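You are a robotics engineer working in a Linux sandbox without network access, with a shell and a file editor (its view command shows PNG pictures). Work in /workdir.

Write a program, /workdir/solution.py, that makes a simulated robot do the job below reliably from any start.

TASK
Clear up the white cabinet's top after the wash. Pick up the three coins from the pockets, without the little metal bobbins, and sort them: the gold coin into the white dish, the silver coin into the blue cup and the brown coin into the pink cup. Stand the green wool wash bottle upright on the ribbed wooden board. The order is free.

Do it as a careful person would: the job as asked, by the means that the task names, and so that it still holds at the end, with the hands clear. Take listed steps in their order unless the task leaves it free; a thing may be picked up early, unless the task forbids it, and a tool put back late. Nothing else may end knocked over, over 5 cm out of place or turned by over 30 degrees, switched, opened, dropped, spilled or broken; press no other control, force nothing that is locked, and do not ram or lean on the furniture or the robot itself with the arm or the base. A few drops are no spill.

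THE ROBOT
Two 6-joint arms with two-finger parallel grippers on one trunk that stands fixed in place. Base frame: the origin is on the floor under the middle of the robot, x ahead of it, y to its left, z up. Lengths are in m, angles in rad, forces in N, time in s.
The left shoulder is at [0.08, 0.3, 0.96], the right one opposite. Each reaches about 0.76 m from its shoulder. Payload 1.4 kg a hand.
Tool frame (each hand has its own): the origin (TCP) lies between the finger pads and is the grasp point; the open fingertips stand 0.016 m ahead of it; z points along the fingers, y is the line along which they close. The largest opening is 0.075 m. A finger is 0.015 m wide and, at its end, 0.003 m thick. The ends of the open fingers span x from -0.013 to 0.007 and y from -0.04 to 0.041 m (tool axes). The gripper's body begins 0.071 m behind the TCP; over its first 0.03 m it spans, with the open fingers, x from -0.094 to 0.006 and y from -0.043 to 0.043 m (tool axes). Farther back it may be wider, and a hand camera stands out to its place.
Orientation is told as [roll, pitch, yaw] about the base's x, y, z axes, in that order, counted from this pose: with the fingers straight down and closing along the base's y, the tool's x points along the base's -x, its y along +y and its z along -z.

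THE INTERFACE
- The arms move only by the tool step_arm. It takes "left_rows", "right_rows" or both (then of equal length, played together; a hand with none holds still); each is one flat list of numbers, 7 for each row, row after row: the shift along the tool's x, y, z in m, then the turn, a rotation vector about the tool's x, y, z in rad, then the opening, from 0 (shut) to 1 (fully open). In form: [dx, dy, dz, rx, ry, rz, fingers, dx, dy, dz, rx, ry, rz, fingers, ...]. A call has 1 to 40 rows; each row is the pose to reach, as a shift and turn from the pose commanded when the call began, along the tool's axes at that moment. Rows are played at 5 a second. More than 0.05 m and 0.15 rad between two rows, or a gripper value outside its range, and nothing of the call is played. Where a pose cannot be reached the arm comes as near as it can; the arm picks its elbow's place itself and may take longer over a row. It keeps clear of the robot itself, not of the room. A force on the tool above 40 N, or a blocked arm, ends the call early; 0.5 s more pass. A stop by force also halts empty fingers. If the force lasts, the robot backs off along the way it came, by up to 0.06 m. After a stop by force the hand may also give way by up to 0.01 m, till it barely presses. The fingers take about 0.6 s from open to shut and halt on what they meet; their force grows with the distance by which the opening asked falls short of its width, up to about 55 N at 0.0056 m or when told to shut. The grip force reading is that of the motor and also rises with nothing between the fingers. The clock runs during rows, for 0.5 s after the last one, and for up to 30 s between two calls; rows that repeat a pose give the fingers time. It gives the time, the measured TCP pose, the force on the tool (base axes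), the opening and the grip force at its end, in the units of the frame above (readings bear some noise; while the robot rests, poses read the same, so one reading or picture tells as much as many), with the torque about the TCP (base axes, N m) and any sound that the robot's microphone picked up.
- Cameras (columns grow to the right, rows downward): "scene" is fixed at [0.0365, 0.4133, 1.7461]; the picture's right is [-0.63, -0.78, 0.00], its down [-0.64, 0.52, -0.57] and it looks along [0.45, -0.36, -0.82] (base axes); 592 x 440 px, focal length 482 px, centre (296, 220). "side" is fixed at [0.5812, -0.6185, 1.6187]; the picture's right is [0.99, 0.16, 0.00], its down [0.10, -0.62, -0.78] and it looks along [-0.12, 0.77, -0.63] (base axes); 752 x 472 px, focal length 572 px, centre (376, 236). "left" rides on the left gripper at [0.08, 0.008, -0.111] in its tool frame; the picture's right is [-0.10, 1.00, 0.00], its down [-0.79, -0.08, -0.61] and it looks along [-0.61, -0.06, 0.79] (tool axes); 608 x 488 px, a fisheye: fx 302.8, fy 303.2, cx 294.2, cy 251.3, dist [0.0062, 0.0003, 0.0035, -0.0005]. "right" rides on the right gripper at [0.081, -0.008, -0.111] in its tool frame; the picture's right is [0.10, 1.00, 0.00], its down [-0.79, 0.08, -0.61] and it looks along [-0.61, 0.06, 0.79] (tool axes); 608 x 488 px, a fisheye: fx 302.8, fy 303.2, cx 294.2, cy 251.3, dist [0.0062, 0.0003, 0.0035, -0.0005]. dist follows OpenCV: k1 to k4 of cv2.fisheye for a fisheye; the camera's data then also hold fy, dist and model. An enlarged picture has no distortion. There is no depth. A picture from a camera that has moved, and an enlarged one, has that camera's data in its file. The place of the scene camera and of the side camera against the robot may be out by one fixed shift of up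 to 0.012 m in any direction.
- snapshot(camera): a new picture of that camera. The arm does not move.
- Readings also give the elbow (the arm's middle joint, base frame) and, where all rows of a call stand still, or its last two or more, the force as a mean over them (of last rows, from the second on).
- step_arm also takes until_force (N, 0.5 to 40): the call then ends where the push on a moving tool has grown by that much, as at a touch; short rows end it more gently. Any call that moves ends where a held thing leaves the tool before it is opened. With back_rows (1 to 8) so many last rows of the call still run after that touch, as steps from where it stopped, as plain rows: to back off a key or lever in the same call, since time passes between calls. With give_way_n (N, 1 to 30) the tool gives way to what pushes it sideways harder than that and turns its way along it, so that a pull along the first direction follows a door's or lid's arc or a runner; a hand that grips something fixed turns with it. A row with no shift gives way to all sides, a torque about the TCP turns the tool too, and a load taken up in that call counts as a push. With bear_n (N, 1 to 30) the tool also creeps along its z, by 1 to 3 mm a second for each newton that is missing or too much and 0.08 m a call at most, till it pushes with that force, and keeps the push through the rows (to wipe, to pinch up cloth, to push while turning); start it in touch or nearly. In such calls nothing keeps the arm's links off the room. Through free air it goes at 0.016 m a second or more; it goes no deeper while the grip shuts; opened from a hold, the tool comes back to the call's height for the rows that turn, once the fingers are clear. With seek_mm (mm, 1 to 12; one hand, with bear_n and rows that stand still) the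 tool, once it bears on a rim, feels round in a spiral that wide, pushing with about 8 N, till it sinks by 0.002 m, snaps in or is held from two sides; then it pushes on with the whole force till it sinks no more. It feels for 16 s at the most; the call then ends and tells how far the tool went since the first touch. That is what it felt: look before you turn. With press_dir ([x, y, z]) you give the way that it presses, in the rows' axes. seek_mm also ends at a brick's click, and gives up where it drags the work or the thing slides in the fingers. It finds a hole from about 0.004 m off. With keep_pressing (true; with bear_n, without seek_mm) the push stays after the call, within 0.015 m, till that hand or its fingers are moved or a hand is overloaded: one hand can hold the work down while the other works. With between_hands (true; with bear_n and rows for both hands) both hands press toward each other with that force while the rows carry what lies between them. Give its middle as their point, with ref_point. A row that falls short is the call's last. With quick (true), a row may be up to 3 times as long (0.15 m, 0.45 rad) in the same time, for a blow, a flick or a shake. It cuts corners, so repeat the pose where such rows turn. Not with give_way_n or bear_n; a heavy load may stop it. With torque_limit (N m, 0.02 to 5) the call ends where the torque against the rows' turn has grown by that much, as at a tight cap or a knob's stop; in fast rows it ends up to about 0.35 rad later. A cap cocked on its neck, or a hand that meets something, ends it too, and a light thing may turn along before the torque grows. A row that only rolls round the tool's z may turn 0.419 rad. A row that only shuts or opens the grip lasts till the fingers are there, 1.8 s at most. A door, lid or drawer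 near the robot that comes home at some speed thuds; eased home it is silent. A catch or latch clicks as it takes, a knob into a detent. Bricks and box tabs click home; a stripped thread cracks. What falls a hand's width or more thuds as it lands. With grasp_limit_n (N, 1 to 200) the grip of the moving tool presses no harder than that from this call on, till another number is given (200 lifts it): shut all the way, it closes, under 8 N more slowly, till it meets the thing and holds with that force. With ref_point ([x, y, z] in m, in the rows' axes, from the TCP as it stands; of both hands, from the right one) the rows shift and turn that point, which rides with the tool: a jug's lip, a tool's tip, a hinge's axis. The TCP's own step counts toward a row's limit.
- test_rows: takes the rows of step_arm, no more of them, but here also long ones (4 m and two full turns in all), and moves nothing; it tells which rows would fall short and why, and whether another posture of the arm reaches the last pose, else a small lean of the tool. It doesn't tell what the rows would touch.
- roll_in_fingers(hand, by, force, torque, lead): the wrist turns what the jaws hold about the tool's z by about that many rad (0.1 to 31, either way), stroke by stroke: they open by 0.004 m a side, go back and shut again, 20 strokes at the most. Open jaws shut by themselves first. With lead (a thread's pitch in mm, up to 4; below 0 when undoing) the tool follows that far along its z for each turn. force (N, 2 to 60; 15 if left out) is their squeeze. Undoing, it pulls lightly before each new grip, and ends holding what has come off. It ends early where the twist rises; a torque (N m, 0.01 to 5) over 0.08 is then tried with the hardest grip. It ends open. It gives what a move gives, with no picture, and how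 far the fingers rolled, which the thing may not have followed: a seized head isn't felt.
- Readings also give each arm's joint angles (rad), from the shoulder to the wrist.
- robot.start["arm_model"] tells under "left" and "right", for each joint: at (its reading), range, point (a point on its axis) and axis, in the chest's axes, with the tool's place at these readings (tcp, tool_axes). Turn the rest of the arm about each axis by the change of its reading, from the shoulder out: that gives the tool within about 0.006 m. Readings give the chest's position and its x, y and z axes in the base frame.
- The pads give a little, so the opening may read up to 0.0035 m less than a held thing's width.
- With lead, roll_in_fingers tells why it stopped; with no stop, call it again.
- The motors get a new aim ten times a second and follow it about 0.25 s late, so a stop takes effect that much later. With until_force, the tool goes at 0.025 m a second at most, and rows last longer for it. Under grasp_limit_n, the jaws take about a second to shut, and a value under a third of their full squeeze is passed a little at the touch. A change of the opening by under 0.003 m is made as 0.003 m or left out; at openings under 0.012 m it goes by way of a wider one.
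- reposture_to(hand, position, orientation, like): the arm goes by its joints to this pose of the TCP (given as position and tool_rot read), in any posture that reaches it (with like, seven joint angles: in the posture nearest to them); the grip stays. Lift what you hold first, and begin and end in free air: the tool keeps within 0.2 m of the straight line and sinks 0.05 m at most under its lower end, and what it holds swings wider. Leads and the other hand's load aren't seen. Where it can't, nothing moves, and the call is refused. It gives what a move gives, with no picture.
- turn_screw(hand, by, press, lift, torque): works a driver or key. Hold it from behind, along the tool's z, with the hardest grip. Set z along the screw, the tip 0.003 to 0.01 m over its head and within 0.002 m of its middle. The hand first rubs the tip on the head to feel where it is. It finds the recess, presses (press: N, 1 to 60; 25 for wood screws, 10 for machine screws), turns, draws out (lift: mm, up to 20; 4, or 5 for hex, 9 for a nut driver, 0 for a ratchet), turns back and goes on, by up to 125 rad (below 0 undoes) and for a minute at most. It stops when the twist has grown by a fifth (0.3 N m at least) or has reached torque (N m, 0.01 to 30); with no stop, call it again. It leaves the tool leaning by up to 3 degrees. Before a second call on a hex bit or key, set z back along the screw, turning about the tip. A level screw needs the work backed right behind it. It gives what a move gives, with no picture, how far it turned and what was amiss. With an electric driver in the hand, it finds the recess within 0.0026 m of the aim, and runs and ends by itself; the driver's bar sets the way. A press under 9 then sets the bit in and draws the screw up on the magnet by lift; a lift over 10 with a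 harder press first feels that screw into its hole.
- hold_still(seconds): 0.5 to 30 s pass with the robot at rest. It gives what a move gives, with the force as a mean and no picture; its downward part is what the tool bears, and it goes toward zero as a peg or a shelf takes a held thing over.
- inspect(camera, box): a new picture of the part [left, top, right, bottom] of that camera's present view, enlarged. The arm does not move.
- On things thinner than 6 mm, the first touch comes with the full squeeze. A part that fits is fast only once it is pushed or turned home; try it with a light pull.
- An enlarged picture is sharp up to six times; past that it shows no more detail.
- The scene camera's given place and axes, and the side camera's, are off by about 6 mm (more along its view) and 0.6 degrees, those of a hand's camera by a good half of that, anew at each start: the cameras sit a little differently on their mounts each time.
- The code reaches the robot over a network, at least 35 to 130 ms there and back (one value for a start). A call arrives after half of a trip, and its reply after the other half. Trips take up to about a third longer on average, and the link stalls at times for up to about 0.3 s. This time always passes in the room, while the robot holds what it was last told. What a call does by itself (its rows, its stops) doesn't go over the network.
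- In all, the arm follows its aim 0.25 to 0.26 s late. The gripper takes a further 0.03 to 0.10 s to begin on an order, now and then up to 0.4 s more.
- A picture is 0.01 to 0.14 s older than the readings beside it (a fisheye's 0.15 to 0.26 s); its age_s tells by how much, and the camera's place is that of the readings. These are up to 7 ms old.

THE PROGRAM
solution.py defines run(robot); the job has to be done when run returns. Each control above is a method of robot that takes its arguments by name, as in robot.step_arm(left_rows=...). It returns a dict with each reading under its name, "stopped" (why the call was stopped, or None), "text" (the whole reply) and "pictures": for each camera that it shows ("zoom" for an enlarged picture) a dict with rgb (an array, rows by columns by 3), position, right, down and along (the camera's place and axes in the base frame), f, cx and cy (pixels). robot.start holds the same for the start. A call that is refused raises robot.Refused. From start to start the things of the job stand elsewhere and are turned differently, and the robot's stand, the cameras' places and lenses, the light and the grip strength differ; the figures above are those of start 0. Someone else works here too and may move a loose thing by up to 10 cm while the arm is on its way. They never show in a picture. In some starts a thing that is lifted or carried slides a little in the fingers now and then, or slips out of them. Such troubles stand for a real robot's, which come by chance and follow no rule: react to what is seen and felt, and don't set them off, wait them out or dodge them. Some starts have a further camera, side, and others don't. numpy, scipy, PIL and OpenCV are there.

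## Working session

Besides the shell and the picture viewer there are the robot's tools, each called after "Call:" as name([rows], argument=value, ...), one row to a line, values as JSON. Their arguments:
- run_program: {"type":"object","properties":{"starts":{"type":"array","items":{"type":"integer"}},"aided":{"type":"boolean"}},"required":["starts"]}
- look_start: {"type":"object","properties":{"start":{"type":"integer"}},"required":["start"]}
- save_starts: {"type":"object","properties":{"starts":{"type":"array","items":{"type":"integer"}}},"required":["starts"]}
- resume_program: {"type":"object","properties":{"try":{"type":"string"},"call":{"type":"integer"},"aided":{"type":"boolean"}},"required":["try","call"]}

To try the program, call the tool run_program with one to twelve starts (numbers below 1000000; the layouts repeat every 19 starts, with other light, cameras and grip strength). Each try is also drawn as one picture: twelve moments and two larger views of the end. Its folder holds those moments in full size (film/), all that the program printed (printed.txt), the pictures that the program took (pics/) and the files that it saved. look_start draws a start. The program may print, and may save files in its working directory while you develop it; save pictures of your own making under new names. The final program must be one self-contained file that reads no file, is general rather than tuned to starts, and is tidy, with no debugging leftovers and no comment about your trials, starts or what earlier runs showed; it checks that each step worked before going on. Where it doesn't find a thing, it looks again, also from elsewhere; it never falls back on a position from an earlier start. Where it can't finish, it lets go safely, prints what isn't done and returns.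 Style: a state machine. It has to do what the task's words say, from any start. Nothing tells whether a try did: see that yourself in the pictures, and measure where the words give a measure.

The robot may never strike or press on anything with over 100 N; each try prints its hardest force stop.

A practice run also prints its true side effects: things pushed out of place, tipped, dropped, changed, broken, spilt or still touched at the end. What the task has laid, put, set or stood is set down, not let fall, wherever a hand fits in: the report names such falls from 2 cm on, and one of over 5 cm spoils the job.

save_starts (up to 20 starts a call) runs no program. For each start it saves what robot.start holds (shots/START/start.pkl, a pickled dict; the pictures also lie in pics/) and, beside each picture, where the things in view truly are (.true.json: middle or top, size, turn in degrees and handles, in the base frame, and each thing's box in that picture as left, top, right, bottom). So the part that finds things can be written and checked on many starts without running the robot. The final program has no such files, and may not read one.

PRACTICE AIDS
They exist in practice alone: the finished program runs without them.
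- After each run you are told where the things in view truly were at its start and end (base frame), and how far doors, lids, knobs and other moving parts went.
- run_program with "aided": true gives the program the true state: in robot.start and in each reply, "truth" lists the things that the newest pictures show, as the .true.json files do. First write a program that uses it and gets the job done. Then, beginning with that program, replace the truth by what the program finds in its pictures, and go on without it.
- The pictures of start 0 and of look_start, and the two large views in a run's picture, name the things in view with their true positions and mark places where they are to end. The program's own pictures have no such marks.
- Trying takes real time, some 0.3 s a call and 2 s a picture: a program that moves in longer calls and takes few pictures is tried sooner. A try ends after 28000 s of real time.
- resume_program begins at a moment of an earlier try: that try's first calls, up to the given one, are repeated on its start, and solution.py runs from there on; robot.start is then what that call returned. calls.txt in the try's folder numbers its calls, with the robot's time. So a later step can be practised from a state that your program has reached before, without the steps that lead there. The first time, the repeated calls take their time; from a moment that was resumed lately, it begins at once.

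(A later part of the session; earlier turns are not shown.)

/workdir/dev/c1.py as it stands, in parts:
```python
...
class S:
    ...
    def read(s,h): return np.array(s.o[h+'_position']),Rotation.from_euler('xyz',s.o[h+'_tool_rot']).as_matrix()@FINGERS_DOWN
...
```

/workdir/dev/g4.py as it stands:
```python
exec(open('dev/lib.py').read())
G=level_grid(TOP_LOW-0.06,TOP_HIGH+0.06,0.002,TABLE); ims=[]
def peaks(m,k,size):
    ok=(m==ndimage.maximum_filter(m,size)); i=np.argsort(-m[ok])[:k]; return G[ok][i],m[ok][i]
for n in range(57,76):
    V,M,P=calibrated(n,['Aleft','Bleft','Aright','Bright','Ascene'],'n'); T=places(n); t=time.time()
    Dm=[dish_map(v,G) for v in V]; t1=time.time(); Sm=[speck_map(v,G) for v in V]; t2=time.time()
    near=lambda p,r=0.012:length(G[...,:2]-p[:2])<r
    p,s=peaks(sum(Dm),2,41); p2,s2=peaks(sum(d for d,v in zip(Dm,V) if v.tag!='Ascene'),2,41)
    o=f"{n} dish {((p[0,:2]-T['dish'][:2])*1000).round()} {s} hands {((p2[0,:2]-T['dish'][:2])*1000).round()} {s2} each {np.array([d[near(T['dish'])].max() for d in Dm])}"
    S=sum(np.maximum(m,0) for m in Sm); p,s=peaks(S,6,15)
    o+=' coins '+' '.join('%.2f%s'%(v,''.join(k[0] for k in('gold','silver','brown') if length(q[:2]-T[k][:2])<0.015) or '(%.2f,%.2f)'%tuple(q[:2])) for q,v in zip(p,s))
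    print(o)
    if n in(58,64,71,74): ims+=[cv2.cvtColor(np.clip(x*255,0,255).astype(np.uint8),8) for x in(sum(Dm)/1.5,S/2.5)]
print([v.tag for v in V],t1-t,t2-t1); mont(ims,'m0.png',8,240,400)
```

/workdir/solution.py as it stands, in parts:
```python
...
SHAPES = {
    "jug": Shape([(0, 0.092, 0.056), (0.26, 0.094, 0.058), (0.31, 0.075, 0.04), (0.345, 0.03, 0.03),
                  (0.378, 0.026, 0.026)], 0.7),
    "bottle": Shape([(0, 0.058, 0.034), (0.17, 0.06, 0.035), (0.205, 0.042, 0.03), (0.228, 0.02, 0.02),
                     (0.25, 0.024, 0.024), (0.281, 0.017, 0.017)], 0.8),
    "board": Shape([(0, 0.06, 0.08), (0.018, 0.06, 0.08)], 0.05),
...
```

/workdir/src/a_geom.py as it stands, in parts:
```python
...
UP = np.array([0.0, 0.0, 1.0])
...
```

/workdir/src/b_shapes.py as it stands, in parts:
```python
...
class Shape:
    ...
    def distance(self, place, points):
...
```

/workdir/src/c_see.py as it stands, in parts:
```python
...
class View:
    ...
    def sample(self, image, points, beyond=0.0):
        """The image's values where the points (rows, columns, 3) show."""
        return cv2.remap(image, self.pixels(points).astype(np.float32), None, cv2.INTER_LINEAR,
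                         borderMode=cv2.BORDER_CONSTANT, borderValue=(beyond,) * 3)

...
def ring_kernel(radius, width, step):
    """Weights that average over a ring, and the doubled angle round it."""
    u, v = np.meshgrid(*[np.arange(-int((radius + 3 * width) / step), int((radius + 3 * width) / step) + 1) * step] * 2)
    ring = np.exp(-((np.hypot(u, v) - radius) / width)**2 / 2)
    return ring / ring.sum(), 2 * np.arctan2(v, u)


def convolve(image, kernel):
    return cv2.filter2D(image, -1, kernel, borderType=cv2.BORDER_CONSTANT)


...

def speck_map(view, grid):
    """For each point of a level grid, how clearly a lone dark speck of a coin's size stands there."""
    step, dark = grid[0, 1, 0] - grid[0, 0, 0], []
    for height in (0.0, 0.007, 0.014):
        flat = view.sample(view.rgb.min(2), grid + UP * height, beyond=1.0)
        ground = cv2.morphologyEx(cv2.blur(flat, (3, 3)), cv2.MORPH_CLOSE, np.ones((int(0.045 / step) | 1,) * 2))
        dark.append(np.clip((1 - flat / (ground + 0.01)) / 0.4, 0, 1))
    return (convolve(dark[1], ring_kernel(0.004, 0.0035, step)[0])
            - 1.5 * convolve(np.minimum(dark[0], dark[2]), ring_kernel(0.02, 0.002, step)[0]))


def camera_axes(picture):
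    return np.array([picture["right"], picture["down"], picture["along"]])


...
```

```bash
cd /workdir && python - <<'E'
s=open('src/c_see.py').read()
old=s[s.index('def speck_map'):s.index('def camera_axes')]
new='''def speck_map(view, grid):
    """For each point of a level grid, how clearly a lone dark speck of a coin's size stands there."""
    step, dark, busy = grid[0, 1, 0] - grid[0, 0, 0], [], []
    layers = np.dstack([view.rgb.min(2), view.plain, view.plain])
    for height in (0.0, 0.007, 0.014):
        flat, plain, _ = cv2.split(view.sample(layers, grid + UP * height))
        ground = cv2.morphologyEx(cv2.blur(flat, (3, 3)), cv2.MORPH_CLOSE, np.ones((int(0.045 / step) | 1,) * 2))
        dark.append(np.clip((1 - flat / (ground + 0.01)) / 0.4, 0, 1))
        busy.append(np.maximum(dark[-1], 1 - plain))
    return np.maximum(convolve(dark[1], ring_kernel(0.004, 0.0035, step)[0])
                      - 1.5 * convolve(np.minimum(busy[0], busy[2]), ring_kernel(0.02, 0.002, step)[0]), 0)


'''
s=s.replace(old,new); open('src/c_see.py','w').write(s)
s=open('dev/g4.py').read()
s=s.replace("S=sum(np.maximum(m,0) for m in Sm);","S=sum(Sm)*(G[...,0]<0.92)*np.all([SHAPES[k].distance(p,G+UP*0.007)>0.012 for k,p in P.items()],0);").replace("print(o)","print(n,o[o.index('coins'):],'  scene',np.array([Sm[2][near(T[k])].max() for k in('gold','silver','brown')]))")
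open('dev/g4.py','w').write(s)
E
python dev/g4.py
```

```text
57 coins 4.12g 4.09b 3.45s 2.35(0.59,-0.08) 1.81(0.35,-0.10) 1.80(0.49,0.49)   scene [0.74 0.78 0.78]
58 coins 4.19b 4.08g 3.94s 2.50(0.35,0.07) 2.47(0.35,0.04) 2.28(0.46,-0.22)   scene [0.74 0.66 0.82]
59 coins 4.17g 4.13b 3.49s 2.62(0.58,-0.14) 2.56(0.45,0.49) 2.46(0.45,0.30)   scene [0.77 0.67 0.79]
60 coins 4.20g 3.97b 3.06s 2.37(0.53,-0.12) 2.29(0.35,-0.02) 2.27(0.35,0.02)   scene [0.79 0.65 0.65]
61 coins 4.05b 3.95g 3.40s 2.23(0.71,-0.21) 1.80(0.27,-0.49) 1.73(0.35,-0.12)   scene [0.71 0.69 0.74]
62 coins 4.01g 3.95b 2.78s 2.20(0.40,0.04) 2.15(0.59,-0.14) 2.14(0.40,0.01)   scene [0.69 0.53 0.68]
63 coins 4.18g 4.02b 3.94s 2.40(0.27,-0.49) 2.18(0.59,-0.31) 2.01(0.63,-0.25)   scene [0.82 0.75 0.84]
64 coins 3.93b 3.83g 3.15s 2.11(0.27,-0.49) 2.04(0.35,-0.01) 2.02(0.35,0.04)   scene [0.7  0.56 0.75]
65 coins 4.10g 3.95b 3.36s 2.34(0.60,-0.23) 2.32(0.60,-0.21) 2.15(0.35,-0.08)   scene [0.75 0.73 0.78]
66 coins 3.97b 3.95g 3.42s 2.43(0.91,-0.02) 2.12(0.63,-0.17) 2.10(0.64,-0.21)   scene [0.69 0.66 0.73]
67 coins 4.10b 4.00g 3.40s 2.18(0.92,-0.02) 2.11(0.27,-0.49) 2.10(0.30,0.08)   scene [0.72 0.72 0.8 ]
68 coins 4.13b 3.40g 3.25s 2.29(0.47,-0.22) 1.85(0.30,-0.06) 1.82(0.30,0.10)   scene [0.81 0.84 0.83]
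69 coins 3.85g 3.83b 3.43s 2.09(0.71,-0.19) 2.06(0.73,-0.22) 1.84(0.27,-0.49)   scene [0.83 0.75 0.78]
70 coins 4.15g 4.06b 3.01s 2.32(0.40,0.01) 2.28(0.40,-0.09) 2.19(0.40,-0.14)   scene [0.75 0.72 0.78]
71 coins 4.17b 3.91g 3.77s 2.35(0.63,-0.09) 2.26(0.92,-0.12) 2.07(0.63,-0.05)   scene [0.77 0.68 0.81]
72 coins 4.10b 3.80g 2.90s 2.17(0.60,-0.03) 1.99(0.64,0.03) 1.88(0.35,0.35)   scene [0.72 0.52 0.75]
73 coins 3.94b 3.83g 3.75s 2.17(0.57,-0.16) 2.15(0.92,-0.12) 1.92(0.27,-0.49)   scene [0.69 0.75 0.76]
74 coins 3.63b 2.80(0.35,0.03) 2.65g 2.64(0.62,-0.24) 2.47s 2.27(0.35,-0.04)   scene [0.12 0.   0.4 ]
75 coins 4.04g 3.92b 3.72s 2.22(0.35,-0.04) 1.99(0.52,-0.17) 1.91(0.35,0.16)   scene [0.75 0.73 0.78]
['Aleft', 'Aright', 'Ascene', 'Bleft', 'Bright'] 0.5756292343139648 0.43775510787963867
```

```bash
cd /workdir; ls; ls src dev; wc -l src/*.py; cat src/a_geom.py src/b_shapes.py
```

```text
dev
m0.png
m1.png
mont.py
pics
runs
shots
show.py
solution.py
src
src_old
start0
truth.py
dev:
a1.py
a2.py
a3.py
base.py
base2.py
c1.py
c2.py
c3.py
data.py
e1.py
e2.py
e3.py
e4.py
e5.py
e5h.py
e5h2.py
e5t.py
e6.py
f1.py
f2.py
f3.py
g1.py
g2.py
g3.py
g4.py
h1.py
h2.py
h3.py
hull.py
lib.py
p1.py
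p2.py
p3.py
p4.py
p5.py
p6.py
s1.py
s2.py
t1.py

src:
a_geom.py
b_shapes.py
c_see.py
d_arm.py
e_top.py
  108 src/a_geom.py
   61 src/b_shapes.py
  258 src/c_see.py
  191 src/d_arm.py
   36 src/e_top.py
  654 total
"""Sorts three coins into their vessels and stands the wool wash bottle on the board.

A pose is [x, y, z, heading, bank, tilt]: the grasp point in the base frame, and the hand's turn
away from "fingers down" about the vertical, about the heading and about the closing line.
"""
from dataclasses import dataclass
from itertools import permutations, product

import cv2
import numpy as np
from scipy import ndimage
from scipy.optimize import least_squares
from scipy.sparse.csgraph import dijkstra
from scipy.spatial.transform import Rotation

TABLE = 0.87
UP = np.array([0.0, 0.0, 1.0])


class Trouble(Exception):
    """A step did not work out; the state machine recovers and looks again."""


# ------------------------------------------------------------------------------------ geometry

FINGERS_DOWN = np.diag([-1.0, 1.0, -1.0])


def turn(vector):
    return Rotation.from_rotvec(vector).as_matrix()


def axes_of(pose):
    return Rotation.from_euler("ZXY", np.asarray(pose)[..., 3:] * [1, 1, -1]).as_matrix() @ FINGERS_DOWN


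def pose_of(place, axes):
    return np.r_[place, Rotation.from_matrix(axes @ FINGERS_DOWN).as_euler("ZXY") * [1, 1, -1]]


def shifted(pose, by):
    return pose + np.concatenate([by, np.zeros_like(by)], -1)


def length(vectors):
    return np.linalg.norm(vectors, axis=-1)


def dot(a, b):
    return (a * b).sum(-1)


def circle(count):
    angle = np.arange(count) * 2 * np.pi / count
    return np.c_[np.cos(angle), np.sin(angle), np.zeros(count)]


# ---------------------------------------------------------------------------------- kinematics

UPPER_ARM, FOREARM, ELBOW_OFFSET, WRIST = 0.264, 0.25224, 0.2402, 0.074
WRIST_TO_TCP = np.array([0.044, 0.0, 0.1663])
JOINT_MIN = np.array([-1.7, -1.5, ELBOW_OFFSET + 0.13, -1.52, -1.52, -2.0])
JOINT_MAX = np.array([1.7, 2.0, 3.0, 1.52, 1.52, 2.0])
STIFFNESS = np.array([80.0, 80.0, 80.0, 10.0, 10.0, 10.0])  # N m / rad
DEAD_BAND = np.array([4.0, 13.0, 12.0, 8.0, 5.0, 5.0]) / 1000  # rad lost to friction


def forward(base, q):
    """The tool's place and axes, and the links' points, for joint angles q (..., 6)."""
    q = np.moveaxis(q, -1, 0)[..., None]
    out = np.cos(q[0]) * [1, 0, 0] + np.sin(q[0]) * [0, 1, 0]
    side = np.cross(UP, out)

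    def leaning(angle):
        return out * np.sin(angle) + UP * np.cos(angle)

    shoulder = base + 0.02 * out
    elbow = shoulder + UPPER_ARM * leaning(q[1])
    forearm_end = elbow + FOREARM * leaning(q[1] + q[2] - ELBOW_OFFSET)
    ahead = leaning(q[1] + q[2] + q[3])
    above = np.cross(ahead, side)
    wrist = forearm_end + WRIST * ahead
    across = side * np.cos(q[4]) - ahead * np.sin(q[4])
    axes = np.stack([across * np.sin(q[5]) - above * np.cos(q[5]),
                     across * np.cos(q[5]) + above * np.sin(q[5]),
                     ahead * np.cos(q[4]) + side * np.sin(q[4])], -1)
    links = [a + (b - a) * t for a, b in ((shoulder, elbow), (elbow, forearm_end)) for t in (0.25, 0.5, 0.75, 1)]
    return wrist + axes @ WRIST_TO_TCP, axes, np.stack(links + [wrist + 0.05 * above], -2)


def inverse(base, place, axes):
    """Joint angles (elbow up) for tool poses; out of reach, the elbow comes out straight."""
    wrist = place - axes @ WRIST_TO_TCP - base
    q1 = np.arctan2(wrist[..., 1], wrist[..., 0])
    out = np.stack([np.cos(q1), np.sin(q1), 0 * q1], -1)
    side = np.cross(UP, out)
    x, z = axes[..., 0], axes[..., 2]
    pitch, q5 = np.arctan2(z[..., 2], dot(z, out)), np.arcsin(np.clip(dot(z, side), -1, 1))
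    ahead = out * np.cos(pitch)[..., None] + UP * np.sin(pitch)[..., None]
    across = side * np.cos(q5)[..., None] - ahead * np.sin(q5)[..., None]
    q6 = np.arctan2(dot(x, across), -dot(x, np.cross(ahead, side)))
    reach, rise = dot(wrist, out) - 0.02 - WRIST * np.cos(pitch), wrist[..., 2] - WRIST * np.sin(pitch)
    bend = np.arccos(np.clip((reach**2 + rise**2 - UPPER_ARM**2 - FOREARM**2) / (2 * UPPER_ARM * FOREARM), -1, 1))
    q2 = np.arctan2(reach, rise) - np.arctan2(FOREARM * np.sin(bend), UPPER_ARM + FOREARM * np.cos(bend))
    q3 = bend + ELBOW_OFFSET
    return np.stack([q1, q2, q3, np.pi / 2 - pitch - q2 - q3, q5, q6], -1)


# -------------------------------------------------------------------------------------- things

class Shape:
    """An upright body of level sections (height, half length, half width, shift along) with rounded corners.

    Its place is [x, y, z of the foot, yaw]. A hollow one is the wall of a round vessel.
    The real thing may stand out of it by the skin.
    """

    def __init__(self, sections, rounding=1.0, hollow=False, skin=0.0015):
        self.sections, self.rounding, self.hollow, self.skin = np.array(sections), rounding, hollow, skin
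        self.height = self.sections[-1, 0]
        ring = circle(24) @ turn(UP * np.pi / 24)
        self.rings = np.array([np.sign(ring) * [a - b * rounding, b - b * rounding, 0] + ring * b * rounding + [along, 0, z]
                               for z, a, b, along in self.sections])
        self.round = np.allclose(self.sections[:, 1], self.sections[:, 2])

    def outline(self, place):
        return place[:3] + self.rings @ turn(UP * place[3]).T

    def distance(self, place, points):
        x, y, z = np.moveaxis((points - place[:3]) @ turn(UP * place[3]), -1, 0)
        nearest = np.full(x.shape, np.inf)
        for low, high in zip(self.sections, self.sections[1:]):
            rise, flare = high[:2] - low[:2]
            if self.hollow:
                out, up = np.hypot(x, y) - low[1], z - low[0]
                t = np.clip((out * flare + up * rise) / (flare**2 + rise**2), 0, 1)
                gap = np.hypot(out - t * flare, up - t * rise)
            else:
                t = np.clip((z - low[0]) / rise, 0, 1)
                level, a, b, along = (p + (q - p) * t for p, q in zip(low, high))
                corner = b * self.rounding
                gap = box_distance(box_distance(abs(x - along) - a + corner, abs(y) - b + corner) - corner, abs(z - level) - 0.002)
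            nearest = np.minimum(nearest, gap)
        return nearest - self.skin


def box_distance(u, v):
    return np.hypot(np.maximum(u, 0), np.maximum(v, 0)) + np.minimum(np.maximum(u, v), 0)


def lathe(*sections, hollow=False):
    return Shape([(z, r, r, 0) for z, r in sections], hollow=hollow)


COIN_RADIUS, COIN_RING, COIN_THICKNESS, BOBBIN_HEIGHT = 0.012, 0.00866, 0.0023, 0.0115
COLLAR_HEIGHT, COLLAR_RADIUS, BOTTLE_WEIGHT = 0.243, 0.0245, 9.0
CUP = lathe((0, 0.0222), (0.0605, 0.0287), hollow=True)
SHAPES = {
    "jug": Shape([(0, 0.0885, 0.048, -0.002), (0.18, 0.095, 0.053, -0.003), (0.208, 0.0905, 0.054, -0.006),
                  (0.272, 0.0765, 0.044, -0.012), (0.313, 0.051, 0.034, -0.005), (0.335, 0.02, 0.02, 0),
                  (0.366, 0.02, 0.02, 0)], rounding=0.9, skin=0.006),
    "bottle": Shape([(0, 0.056, 0.031, 0), (0.12, 0.0565, 0.029, 0.003), (0.168, 0.053, 0.027, 0.006),
                     (0.21, 0.039, 0.025, 0.006), (0.228, 0.02, 0.02, 0.005), (0.25, 0.0245, 0.0245, 0.005),
                     (0.252, 0.017, 0.017, 0.005), (0.281, 0.015, 0.015, 0.005)], skin=0.006),
    "board": Shape([(0.002, 0.0585, 0.0785, 0), (0.012, 0.0585, 0.0785, 0)], rounding=0.07, skin=0.004),
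    "blue cup": CUP,
    "pink cup": CUP,
    "dish": lathe((0.007, 0.0), (0.007, 0.03), (0.023, 0.054), hollow=True),
}
```

```bash
cd /workdir; cat src/c_see.py
```

```text
# ---------------------------------------------------------------------------------- perception

COLOURS = {  # hue from, hue to, saturation from, saturation to
    "jug": [(42, 66, 0.5, 1.0), (-3, 16, 0.6, 1.0)],
    "bottle": [(90, 165, 0.17, 0.7)],
    "board": [(27, 40, 0.3, 0.68)],
    "blue cup": [(205, 229, 0.35, 1.0)],
    "pink cup": [(-40, -6, 0.2, 0.75)],
}
DOUBT = {"jug": 0.005, "bottle": 0.004, "board": 0.002}  # how far a sighting may be off
TOP_LOW, TOP_HIGH = np.array([0.32, -0.44]), np.array([0.92, 0.62])  # where things are looked for


class View:
    """A picture and its camera. The camera's mount carries the error of its stated place."""

    def __init__(self, picture, mount):
        self.picture, self.mount, self.stated = picture, mount, mount.stated(picture)
        rgb = picture["rgb"].astype(np.float32) / 255
        sample = rgb[::4, ::4].reshape(-1, 3)
        grey = sample[(sample.max(1) > 0.3) & (sample.max(1) < 0.97) & (sample.min(1) > 0.72 * sample.max(1))]
        white = np.median(grey / grey.mean(1, keepdims=True), 0) * np.median(grey) if len(grey) > 50 else 0.6
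        self.rgb = rgb / white
        hue, self.saturation, self.value = cv2.split(cv2.cvtColor(self.rgb, cv2.COLOR_RGB2HSV))
        self.hue = (hue + 60) % 360 - 60
        self.plain = (self.saturation < 0.2) & (self.value > 0.55)
        self.masks = {}
        self.align()

    def align(self):
        self.place, self.axes = self.mount.stand(self.stated, self.mount.error)

    def pixels(self, points):
        lens, ray = self.picture, (points - self.place) @ self.axes.T
        if lens.get("model") == "fisheye":
            off = np.hypot(ray[..., 0], ray[..., 1]) + 1e-9
            angle = np.arctan2(off, ray[..., 2])
            scale = angle * np.polyval([*lens["dist"][::-1], 1], angle**2) / off
        else:
            scale = 1 / np.maximum(ray[..., 2], 1e-3)
        return ray[..., :2] * scale[..., None] * [lens["f"], lens.get("fy", lens["f"])] + [lens["cx"] - 0.5, lens["cy"] - 0.5]

    def sample(self, image, points, beyond=0.0):
        """The image's values where the points (rows, columns, 3) show."""
        return cv2.remap(image, self.pixels(points).astype(np.float32), None, cv2.INTER_LINEAR,
                         borderMode=cv2.BORDER_CONSTANT, borderValue=(beyond,) * 3)

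    def mask(self, name):
        """Where the picture has a thing's colour (holes filled), and where it shows plain ground."""
        if name not in self.masks:
            own = np.zeros_like(self.plain)
            for h0, h1, s0, s1 in COLOURS[name]:
                own |= (self.hue >= h0) & (self.hue <= h1) & (self.saturation >= s0) & (self.saturation <= s1)
            own = ndimage.binary_opening(ndimage.binary_fill_holes(ndimage.binary_closing(own & (self.value > 0.12))))
            self.masks[name] = own, self.plain & ~own
        return self.masks[name]

    def match(self, name, place, shape=None):
        """How well a thing's silhouette at this place covers its colour: 1 at best, 0 where hidden."""
        own, ground = self.mask(name)
        rings = self.pixels((shape or SHAPES[name]).outline(place))
        low, high = rings.min((0, 1)), rings.max((0, 1))
        pad = 0.4 * (high - low).min()
        low, high = np.maximum(low - pad, 0).astype(int), np.minimum(high + pad, own.shape[::-1]).astype(int)
        if (high - low).min() < 3:
            return 0.0
        inside, area = np.zeros((high - low)[::-1], np.uint8), 0.0
        for slab in zip(rings, rings[1:]):
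            cv2.fillConvexPoly(inside, cv2.convexHull(((np.vstack(slab) - low) * 16).astype(np.int32)), 1, shift=4)
        area = cv2.contourArea(cv2.convexHull(rings.reshape(-1, 2).astype(np.float32)))
        window = np.s_[low[1]:high[1], low[0]:high[0]]
        inside = inside.view(bool)
        covered = np.count_nonzero(own[window] & inside)
        missed = np.count_nonzero(own[window]) - covered
        return (covered - np.count_nonzero(ground[window] & inside)) / (area + missed)


def climb(score, start, steps, halvings=3):
    """Pattern search: the best place near start, and its score."""
    best, top = start, score(start)
    moves = np.diag(steps)[np.flatnonzero(steps)]
    for scale in 0.5**np.arange(halvings + 1):
        for _ in range(20):
            before = top
            for move in np.vstack([moves, -moves]) * scale:
                value = score(best + move)
                if value > top:
                    best, top = best + move, value
            if top == before:
                break
    return best, top


def fit(views, name, place, step=0.008):
    """The place near the given one where a coloured thing matches the views best, and its score."""
    def score(trial):
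        return sum(max(view.match(name, trial), -0.2) for view in views)

    if SHAPES[name].round:
        return climb(score, place, [step, step, 0, 0])
    place = max((np.r_[place[:3], place[3] + yaw] for yaw in np.arange(16) * np.pi / 8), key=score)
    return climb(score, place, [step, step, 0, 0.2])


def search(view, name, low=TOP_LOW, high=TOP_HIGH):
    """The best place for a coloured thing in one view, anywhere between two corners."""
    step = 0.4 * SHAPES[name].sections[0, 1:3].min()
    feet = level_grid(low, high, step, TABLE)
    own = view.mask(name)[0].astype(np.float32)
    body = SHAPES[name].rings[0, ::4] * [0.5, 0.5, 0]
    heights = np.array([0.1, 0.4, 0.7]) * SHAPES[name].height
    cover = np.mean([view.sample(own, feet + point + UP * z) for point in body for z in heights], 0)
    likely = feet[cover > 0.6 * cover.max()]
    places = [np.r_[foot, 0] for foot in likely[::1 + len(likely) // 300]]
    if not places:
        return None, 0.0
    return fit([view], name, max(places, key=lambda place: view.match(name, place)), step)


def level_grid(low, high, step, z):
    x, y = np.meshgrid(*(np.arange(a, b, step) for a, b in zip(low, high)))
    return np.dstack([x, y, np.full_like(x, z)])


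def ring_kernel(radius, width, step):
    """Weights that average over a ring, and the doubled angle round it."""
    u, v = np.meshgrid(*[np.arange(-int((radius + 3 * width) / step), int((radius + 3 * width) / step) + 1) * step] * 2)
    ring = np.exp(-((np.hypot(u, v) - radius) / width)**2 / 2)
    return ring / ring.sum(), 2 * np.arctan2(v, u)


def convolve(image, kernel):
    return cv2.filter2D(image, -1, kernel, borderType=cv2.BORDER_CONSTANT)


def dish_map(view, grid):
    """For each point of a level grid, how much of the dish's rim and floor shows round it as an edge."""
    step, score = grid[0, 1, 0] - grid[0, 0, 0], 0.0
    shade = cv2.GaussianBlur(np.log(view.value + 0.02), (0, 0), 0.7)
    for height, radius, weight in ((0.024, 0.0545, 1.0), (0.007, 0.031, 0.5)):
        flat = cv2.GaussianBlur(view.sample(shade, grid + UP * height), (0, 0), 0.0012 / step)
        white = ndimage.binary_erosion(view.sample(view.plain.astype(np.float32), grid + UP * height) > 0.5, iterations=2)
        down, right = np.gradient(flat, step)
        energy = white / (right**2 + down**2 + 5.0**2)
        ring, angle = ring_kernel(radius, 0.0025, step)
        score += weight * (convolve((right**2 - down**2) * energy, ring * np.cos(angle))
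                           + convolve(2 * right * down * energy, ring * np.sin(angle)))
    return score


def speck_map(view, grid):
    """For each point of a level grid, how clearly a lone dark speck of a coin's size stands there."""
    step, dark, busy = grid[0, 1, 0] - grid[0, 0, 0], [], []
    layers = np.dstack([view.rgb.min(2), view.plain, view.plain])
    for height in (0.0, 0.007, 0.014):
        flat, plain, _ = cv2.split(view.sample(layers, grid + UP * height))
        ground = cv2.morphologyEx(cv2.blur(flat, (3, 3)), cv2.MORPH_CLOSE, np.ones((int(0.045 / step) | 1,) * 2))
        dark.append(np.clip((1 - flat / (ground + 0.01)) / 0.4, 0, 1))
        busy.append(np.maximum(dark[-1], 1 - plain))
    return np.maximum(convolve(dark[1], ring_kernel(0.004, 0.0035, step)[0])
                      - 1.5 * convolve(np.minimum(busy[0], busy[2]), ring_kernel(0.02, 0.002, step)[0]), 0)


def camera_axes(picture):
    return np.array([picture["right"], picture["down"], picture["along"]])


class Mount:
    """What carries a fixed camera; its error is the turn and shift by which that is off its stated pose."""

    spread = np.r_[[0.007] * 3, [0.006] * 3]

    def __init__(self):
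        self.error = np.zeros_like(self.spread)

    def stated(self, picture):
        return np.array(picture["position"]), camera_axes(picture)

    def stand(self, stated, error):
        """The camera's true place and axes (rows)."""
        return stated[0] + error[3:], stated[1] @ turn(error[:3])


def adjust(sightings):
    """Corrects the mounts so that the sightings (view, name, point) of each thing agree; gives the things' x, y."""
    views = list(dict.fromkeys(view for view, _, _ in sightings))
    mounts = list(dict.fromkeys(view.mount for view in views))
    spots = {name: point[:2] for _, name, point in sightings}
    seer, seen = np.array([(views.index(view), list(spots).index(name)) for view, name, _ in sightings]).T
    rays = np.array([view.axes @ (point - view.place) for view, _, point in sightings])
    heights = [point[2] for _, _, point in sightings]
    doubt = np.array([DOUBT.get(name, 0.0015) for _, name, _ in sightings])
    cuts = np.cumsum([len(mount.error) for mount in mounts])

    def misfit(unknown):
        *errors, xy = np.split(unknown, cuts)
        places, axes = map(np.array, zip(*(view.mount.stand(view.stated, errors[mounts.index(view.mount)]) for view in views)))
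        ray = dot(axes[seer], (np.c_[xy.reshape(-1, 2)[seen], heights] - places[seer])[:, None])
        miss = (ray - rays * (length(ray) / length(rays))[:, None]) / doubt[:, None]
        miss /= (1 + dot(miss, miss)[:, None] / 4)**0.35
        return np.concatenate([miss.ravel(), *(error / mount.spread for error, mount in zip(errors, mounts))])

    start = np.concatenate([*(mount.error for mount in mounts), *spots.values()])
    *errors, xy = np.split(least_squares(misfit, start, x_scale=0.01, ftol=1e-3, max_nfev=30).x, cuts)
    for mount, error in zip(mounts, errors):
        mount.error = error
    for view in views:
        view.align()
    return dict(zip(spots, xy.reshape(-1, 2)))


def edge_contrast(view, image, line, reach):
    """How much brighter the image is just outside a convex outline (points in order) than just inside."""
    corners = view.pixels(line)
    runs = np.diff(corners, axis=0)
    normals = runs[:, ::-1] * [1, -1] / (length(runs)[:, None] + 1e-9)
    normals *= np.sign(dot(normals, corners[1:] - corners.mean(0)).sum())
    points = corners[:-1] + runs * np.linspace(0.1, 0.9, 5)[:, None, None]
    outside, inside = (cv2.remap(image, (points + normals * side).astype(np.float32), None, cv2.INTER_LINEAR) for side in (reach, -reach))
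    return np.mean(outside - inside)


def measure_coin(view, guess, within=0.03):
    """The middle of a coin's face, from the size of the ring engraved on it, and how clear that is."""
    step = 0.0002
    per_mm = 0.001 * view.picture["f"] / length(guess - view.place)
    grey = cv2.GaussianBlur(view.rgb.sum(2), (0, 0), 0.1 * per_mm)
    closed = cv2.morphologyEx(grey, cv2.MORPH_CLOSE, cv2.getStructuringElement(cv2.MORPH_ELLIPSE, (int(0.5 * per_mm) * 2 + 1,) * 2))
    lines = cv2.GaussianBlur(np.tanh((1 - grey / (closed + 0.01)) / 0.08), (0, 0), 0.12 * per_mm)
    away = (guess - view.place) * [1, 1, 0]
    away /= length(away)
    frame = np.array([np.cross(UP, away), away])
    ticks = np.arange(-within - 0.015, within + 0.015, step)
    grid = np.dstack(np.meshgrid(ticks, ticks))
    flat = view.sample(lines, guess + grid @ frame)
    u, v = np.meshgrid(*[np.arange(-70, 71) * step] * 2)
    trials = []
    for scale, stretch in product(np.arange(0.78, 1.3, 0.025), (0.88, 0.94, 1.0, 1.06, 1.12)):
        off = (np.hypot(u, v / stretch) - COIN_RING * scale) / 0.00025
        ring, flanks = np.exp(-off**2 / 2), np.exp(-off**2 / 18)
        response = cv2.filter2D(flat, -1, ring / ring.sum() - flanks / flanks.sum(), borderType=cv2.BORDER_CONSTANT)
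        trials.append((response.max(), *grid.reshape(-1, 2)[response.argmax()], scale, stretch))

    def clarity(trial):
        rings = np.array([-0.0007, 0, 0.0007])[:, None, None] + COIN_RING * trial[2]
        inner, on, outer = view.sample(lines, guess + (trial[:2] + rings * circle(72)[:, :2] * [1, trial[3]]) @ frame)
        return np.mean(np.sqrt(np.maximum(on, 0)) - np.sqrt(np.maximum(inner + outer, 0) / 2))

    best, score = climb(clarity, np.array(max(trials)[1:]), [0.0002, 0.0002, 0.012, 0.02])
    return view.place + (guess + best[:2] @ frame - view.place) / best[2], score


def enlarged(robot, camera, view, points, pad):
    """An enlarged picture, by a view's camera, of the points and pad pixels around them."""
    pixels, size = view.pixels(points), view.rgb.shape[1::-1]
    low, high = np.clip(pixels.min(0) - pad, 0, np.array(size) - 24), np.clip(pixels.max(0) + pad, 24, size)
    return View(robot.inspect(camera=camera, box=[int(edge) for edge in (*low, *high)])["pictures"]["zoom"], view.mount)
```

```bash
cd /workdir; cat src/d_arm.py src/e_top.py
```

```text
# ---------------------------------------------------------------------------------------- arms

OPEN = 0.075
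FINGER = np.array([  # balls (x, y beyond the pad, z, radius) that fill a finger
    [0.005, 0.0015, 0.014, 0.002], [-0.004, 0.0015, 0.014, 0.002], [0.003, 0.004, 0.003, 0.004],
    [0.002, 0.006, -0.01, 0.006], [0.0, 0.009, -0.024, 0.009], [-0.003, 0.012, -0.04, 0.011],
    [-0.006, 0.016, -0.06, 0.015], [-0.018, 0.003, -0.004, 0.003], [-0.032, 0.004, -0.02, 0.004],
    [-0.046, 0.005, -0.034, 0.006], [-0.08, 0.008, -0.06, 0.012]])
PALM = np.array([[x, y, -0.086, 0.02] for x in (-0.076, -0.044, -0.012) for y in (-0.028, 0.0, 0.028)]
                + [[-0.044, 0.0, z, 0.037] for z in (-0.115, -0.145, -0.175, -0.2)]
                + [[0.015, 0.0, -0.135, 0.012], [0.04, 0.0, -0.13, 0.012], [0.063, 0.0, -0.126, 0.012],
                   [0.087, 0.0, -0.121, 0.028]])
LINK_RADIUS = 0.045
FINGER_OUTLINE = np.array([  # an open finger as the hand's camera sees it: out along its back, home along its pad
    [0.006, 0.0444, -0.01], [0.006, 0.0426, 0.0], [0.006, 0.0414, 0.006], [0.006, 0.0402, 0.014], [0.006, 0.0397, 0.0155],
    [0.006, 0.0387, 0.016], [0.0, 0.0375, 0.016], [-0.006, 0.0375, 0.014], [-0.0134, 0.0375, 0.006], [-0.018, 0.0375, 0.0],
    [-0.0245, 0.0375, -0.01]])


def hand_balls(gap):
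    finger = FINGER + [0, gap / 2, 0, 0]
    return np.vstack([finger, finger * [1, -1, 1, 1], PALM])


def pose_distance(a, b):
    return length((a - b) * [1, 1, 1, 0.15, 0.15, 0.15])


class Arm(Mount):
    """One arm with its hand camera. Poses are true ones: the error of its readings is allowed for.

    That error is an offset of each joint, and a shift of the whole arm beyond the one that
    makes up for those offsets in the posture in which the arm starts.
    """

    spread = np.array([0.008, 0.01, 0.01, 0.06, 0.025, 0.045, 0.003, 0.003, 0.003])

    def __init__(self, robot, name):
        super().__init__()
        self.robot, self.name = robot, name
        self.side = 1 if name == "left" else -1
        self.base = np.array([0.06, 0.3 * self.side, 0.96])
        self.reply = robot.start
        self.aim = self.home = place, axes = self.reading()
        self.home_angles = self.angles
        picture = robot.start["pictures"][name]
        self.camera_place, self.camera_axes = (picture["position"] - place) @ axes, camera_axes(picture) @ axes
        self.camera_shift = np.zeros(3)
        self.opening = OPEN
        self.drag = np.zeros(6)  # the way that each joint last moved
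        self.bias = np.zeros(6)  # what each joint is found to lack beyond its dead band

    def reading(self):
        axes = Rotation.from_euler("xyz", self.reply[self.name + "_tool_rot"]).as_matrix() @ FINGERS_DOWN
        return np.array(self.reply[self.name + "_position"]), axes

    @property
    def angles(self):
        return inverse(self.base, *self.reading())

    @property
    def gap(self):
        return self.reply[self.name + "_finger_gap"]

    def shift(self, error):
        return self.home[0] - forward(self.base, self.home_angles + error[:6])[0] + error[6:]

    def true_tool(self, q, error):
        return forward(self.base + self.shift(error), q + error[:6])

    @property
    def pose(self):
        return pose_of(*self.true_tool(self.angles, self.error)[:2])

    def stated(self, picture):
        axes = camera_axes(picture).T @ self.camera_axes
        return inverse(self.base, picture["position"] - axes @ self.camera_place, axes)

    def stand(self, stated, error):
        place, axes, _ = self.true_tool(stated, error)
        return place + axes @ (self.camera_place + self.camera_shift), self.camera_axes @ axes.T

    def locate_camera(self, views):
        """Finds where the camera sits on the hand, from the open fingers' outline in its views."""
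        place, axes, _ = self.true_tool(views[0].stated, self.error)
        light = np.clip(np.max([view.value for view in views], 0), 0.35, 0.8)

        def score(shift, reach):
            return sum(edge_contrast(views[0], light, place + (FINGER_OUTLINE * [1, side, 1] - shift) @ axes.T, reach) for side in (1, -1))

        coarse = max(np.array(list(product(np.linspace(-0.009, 0.009, 7), repeat=3))), key=lambda shift: score(shift, 5))
        sight = self.camera_place / length(self.camera_place)
        frame = np.array([sight, [0, 1, 0], np.cross(sight, [0, 1, 0])])
        found = climb(lambda shift: score(shift @ frame, 4), frame @ coarse, [0.003, 0.001, 0.001], 1)[0]
        self.camera_shift += climb(lambda shift: score(shift @ frame, 1.2), found, [0.001, 0.0004, 0.0004])[0] @ frame
        for view in views:
            view.align()

    def joints(self, poses):
        """The joints' readings at true poses."""
        return inverse(self.base + self.shift(self.error), poses[..., :3], axes_of(poses)) - self.error[:6]

    def braced(self, q, load):
        """Joint aims that keep the soft joints at q under a weight at the grasp point."""
        rise = forward(self.base, q[..., None, :] + 1e-4 * np.eye(6))[0] - forward(self.base, q)[0][..., None, :]
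        return q + np.asarray(load)[..., None] * rise[..., 2] / 1e-4 / STIFFNESS

    def slack(self, poses, load=0.0):
        """How far the joints keep from their limits at these poses; below zero is out of reach."""
        q = self.joints(poses)
        aims = np.stack([q, self.braced(q, load) if load else q])
        return np.minimum(aims - JOINT_MIN, JOINT_MAX - aims).min((0, -1))

    def balls(self, poses, gap):
        """Centres and radii of balls that fill the arm at these poses."""
        hand, links = hand_balls(gap), forward(self.base, self.joints(poses))[2]
        centres = poses[..., None, :3] + hand[:, :3] @ np.swapaxes(axes_of(poses), -1, -2)
        return np.concatenate([centres, links], -2), np.r_[hand[:, 3], [LINK_RADIUS] * links.shape[-2]]

    def settle(self):
        """Makes the commanded pose the present one."""
        self.aim = self.reading()
        orientation = Rotation.from_matrix(self.aim[1] @ FINGERS_DOWN).as_euler("xyz")
        self.reply = self.robot.reposture_to(hand=self.name, position=self.aim[0].tolist(), orientation=orientation.tolist())

    def send(self, rows, **options):
        rows = np.c_[rows, np.full(len(rows), self.opening / OPEN)]
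        self.reply = self.robot.step_arm(**{self.name + "_rows": rows.ravel().tolist()}, **options)
        if self.reply["stopped"] or "out of reach" in self.reply["text"]:
            self.aim, self.drag = self.reading(), np.zeros(6)
            raise Trouble(f"the {self.name} arm stopped: {self.reply['stopped'] or 'out of reach'}")

    def set_fingers(self, opening, **options):
        self.opening = opening
        self.send(np.zeros((3, 6)), **options)

    def follow(self, poses, loads=0.0):
        """Plays poses as rows, leading each joint by its friction and by the load."""
        start = last = inverse(self.base, *self.reading())
        wanted = self.joints(poses)
        aims = [inverse(self.base, *self.aim)]
        for q, braced in zip(wanted, self.braced(wanted, loads)):
            moving = abs(q - last) > 0.002
            self.drag, last = np.where(moving, np.sign(q - last), self.drag), np.where(moving, q, last)
            aim = np.clip(braced + self.bias + self.drag * DEAD_BAND, JOINT_MIN - 0.01, JOINT_MAX + 0.01)
            places, axes, _ = forward(self.base, np.array([aims[-1], aim]))
            size = max(length(places[1] - places[0]) / 0.047, Rotation.from_matrix(axes[0].T @ axes[1]).magnitude() / 0.14)
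            aims += list(np.linspace(aims[-1], aim, int(size) + 2)[1:])
        aims = np.array(aims[1:] + aims[-1:])
        for first in range(0, len(aims), 40):
            places, axes, _ = forward(self.base, aims[first:first + 40])
            (place, frame), self.aim = self.aim, (places[-1], axes[-1])
            self.send(np.c_[(places - place) @ frame, Rotation.from_matrix(frame.T @ axes).as_rotvec()])
        reached = inverse(self.base, *self.reading())
        if not np.any(loads):
            self.bias += np.where(abs(reached - start) > 0.004, np.clip(wanted[-1] - reached, -0.02, 0.02) / 2, 0)

    def move(self, *goals, step=0.035):
        """Goes through the goals in straight lines, easing in and out of each."""
        path = [self.pose, *goals]
        self.follow(np.vstack([eased(a, b, step) for a, b in zip(path, path[1:])]))


def eased(a, b, step):
    count = int(1.57 * max(length(b[:3] - a[:3]) / step, length(b[3:] - a[3:]) / (3.6 * step))) + 2
    return a + (b - a) * (1 - np.cos(np.pi * np.arange(1, count + 1) / count))[:, None] / 2


def route(start, goal, allowed, spread):
    """Waypoints from start to goal along which allowed(poses) holds, or None (a lazy road map)."""
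    random = np.random.default_rng(0)
    vias = start + (goal - start) * random.random((1500, 1)) + random.normal(size=(1500, 6)) * spread * random.random((1500, 1))
    nodes = np.vstack([start, goal, vias[allowed(vias)][:120]])
    cost = pose_distance(nodes[:, None], nodes) + 0.04
    passed = set()
    for _ in range(800):
        toward = dijkstra(cost, indices=1, return_predecessors=True)[1]
        if toward[0] < 0:
            break
        chain = [0]
        while chain[-1] != 1:
            chain.append(toward[chain[-1]])
        for a, b in set(zip(chain, chain[1:])) - passed:
            if allowed(np.linspace(nodes[a], nodes[b], int(cost[a, b] / 0.01))).all():
                passed.add((a, b))
            else:
                cost[a, b] = cost[b, a] = 0
        if passed.issuperset(zip(chain, chain[1:])):
            return list(nodes[chain[1:]])
    return None



# ------------------------------------------------------------------------------ the cabinet top

def middle(name, place):
    return place[:3] + UP * SHAPES[name].height / 2


class Top:
    """What is known of the things on the cabinet's top."""

    def __init__(self):
        self.places = {}

    def calibrate(self, views):
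        """Finds the coloured things, and by them the errors of the arms and cameras."""
        def agrees(name, place, view, seen):
            a, b = middle(name, place) - view.place, middle(name, seen) - view.place
            return length(a / length(a) - b / length(b)) < 3.5 * view.mount.spread.max() + 0.03

        sightings = []
        for name in COLOURS:
            finds = [find for find in ((view, *search(view, name)) for view in views) if find[2] > 0.3]
            groups = [[lead] + [find for find in finds if find is not lead and agrees(name, lead[1], *find[:2])] for lead in finds]
            group = max(groups, key=lambda group: sum(score for _, _, score in group), default=[])
            sightings += [(view, name, middle(name, place)) for view, place, _ in reversed(group)]
        for _ in range(3):
            if len({name for _, name, _ in sightings}) < 3:
                raise Trouble("too few things are in sight")
            spots, sightings = adjust(sightings), []
            for name, spot in spots.items():
                self.places[name] = fit(views, name, np.r_[spot, TABLE, 0], 0.004)[0]
                for view in views:
                    place, score = climb(lambda trial: view.match(name, trial), self.places[name], [0.004, 0.004, 0, 0])
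                    if score > 0.55:
                        sightings.append((view, name, middle(name, place)))
```

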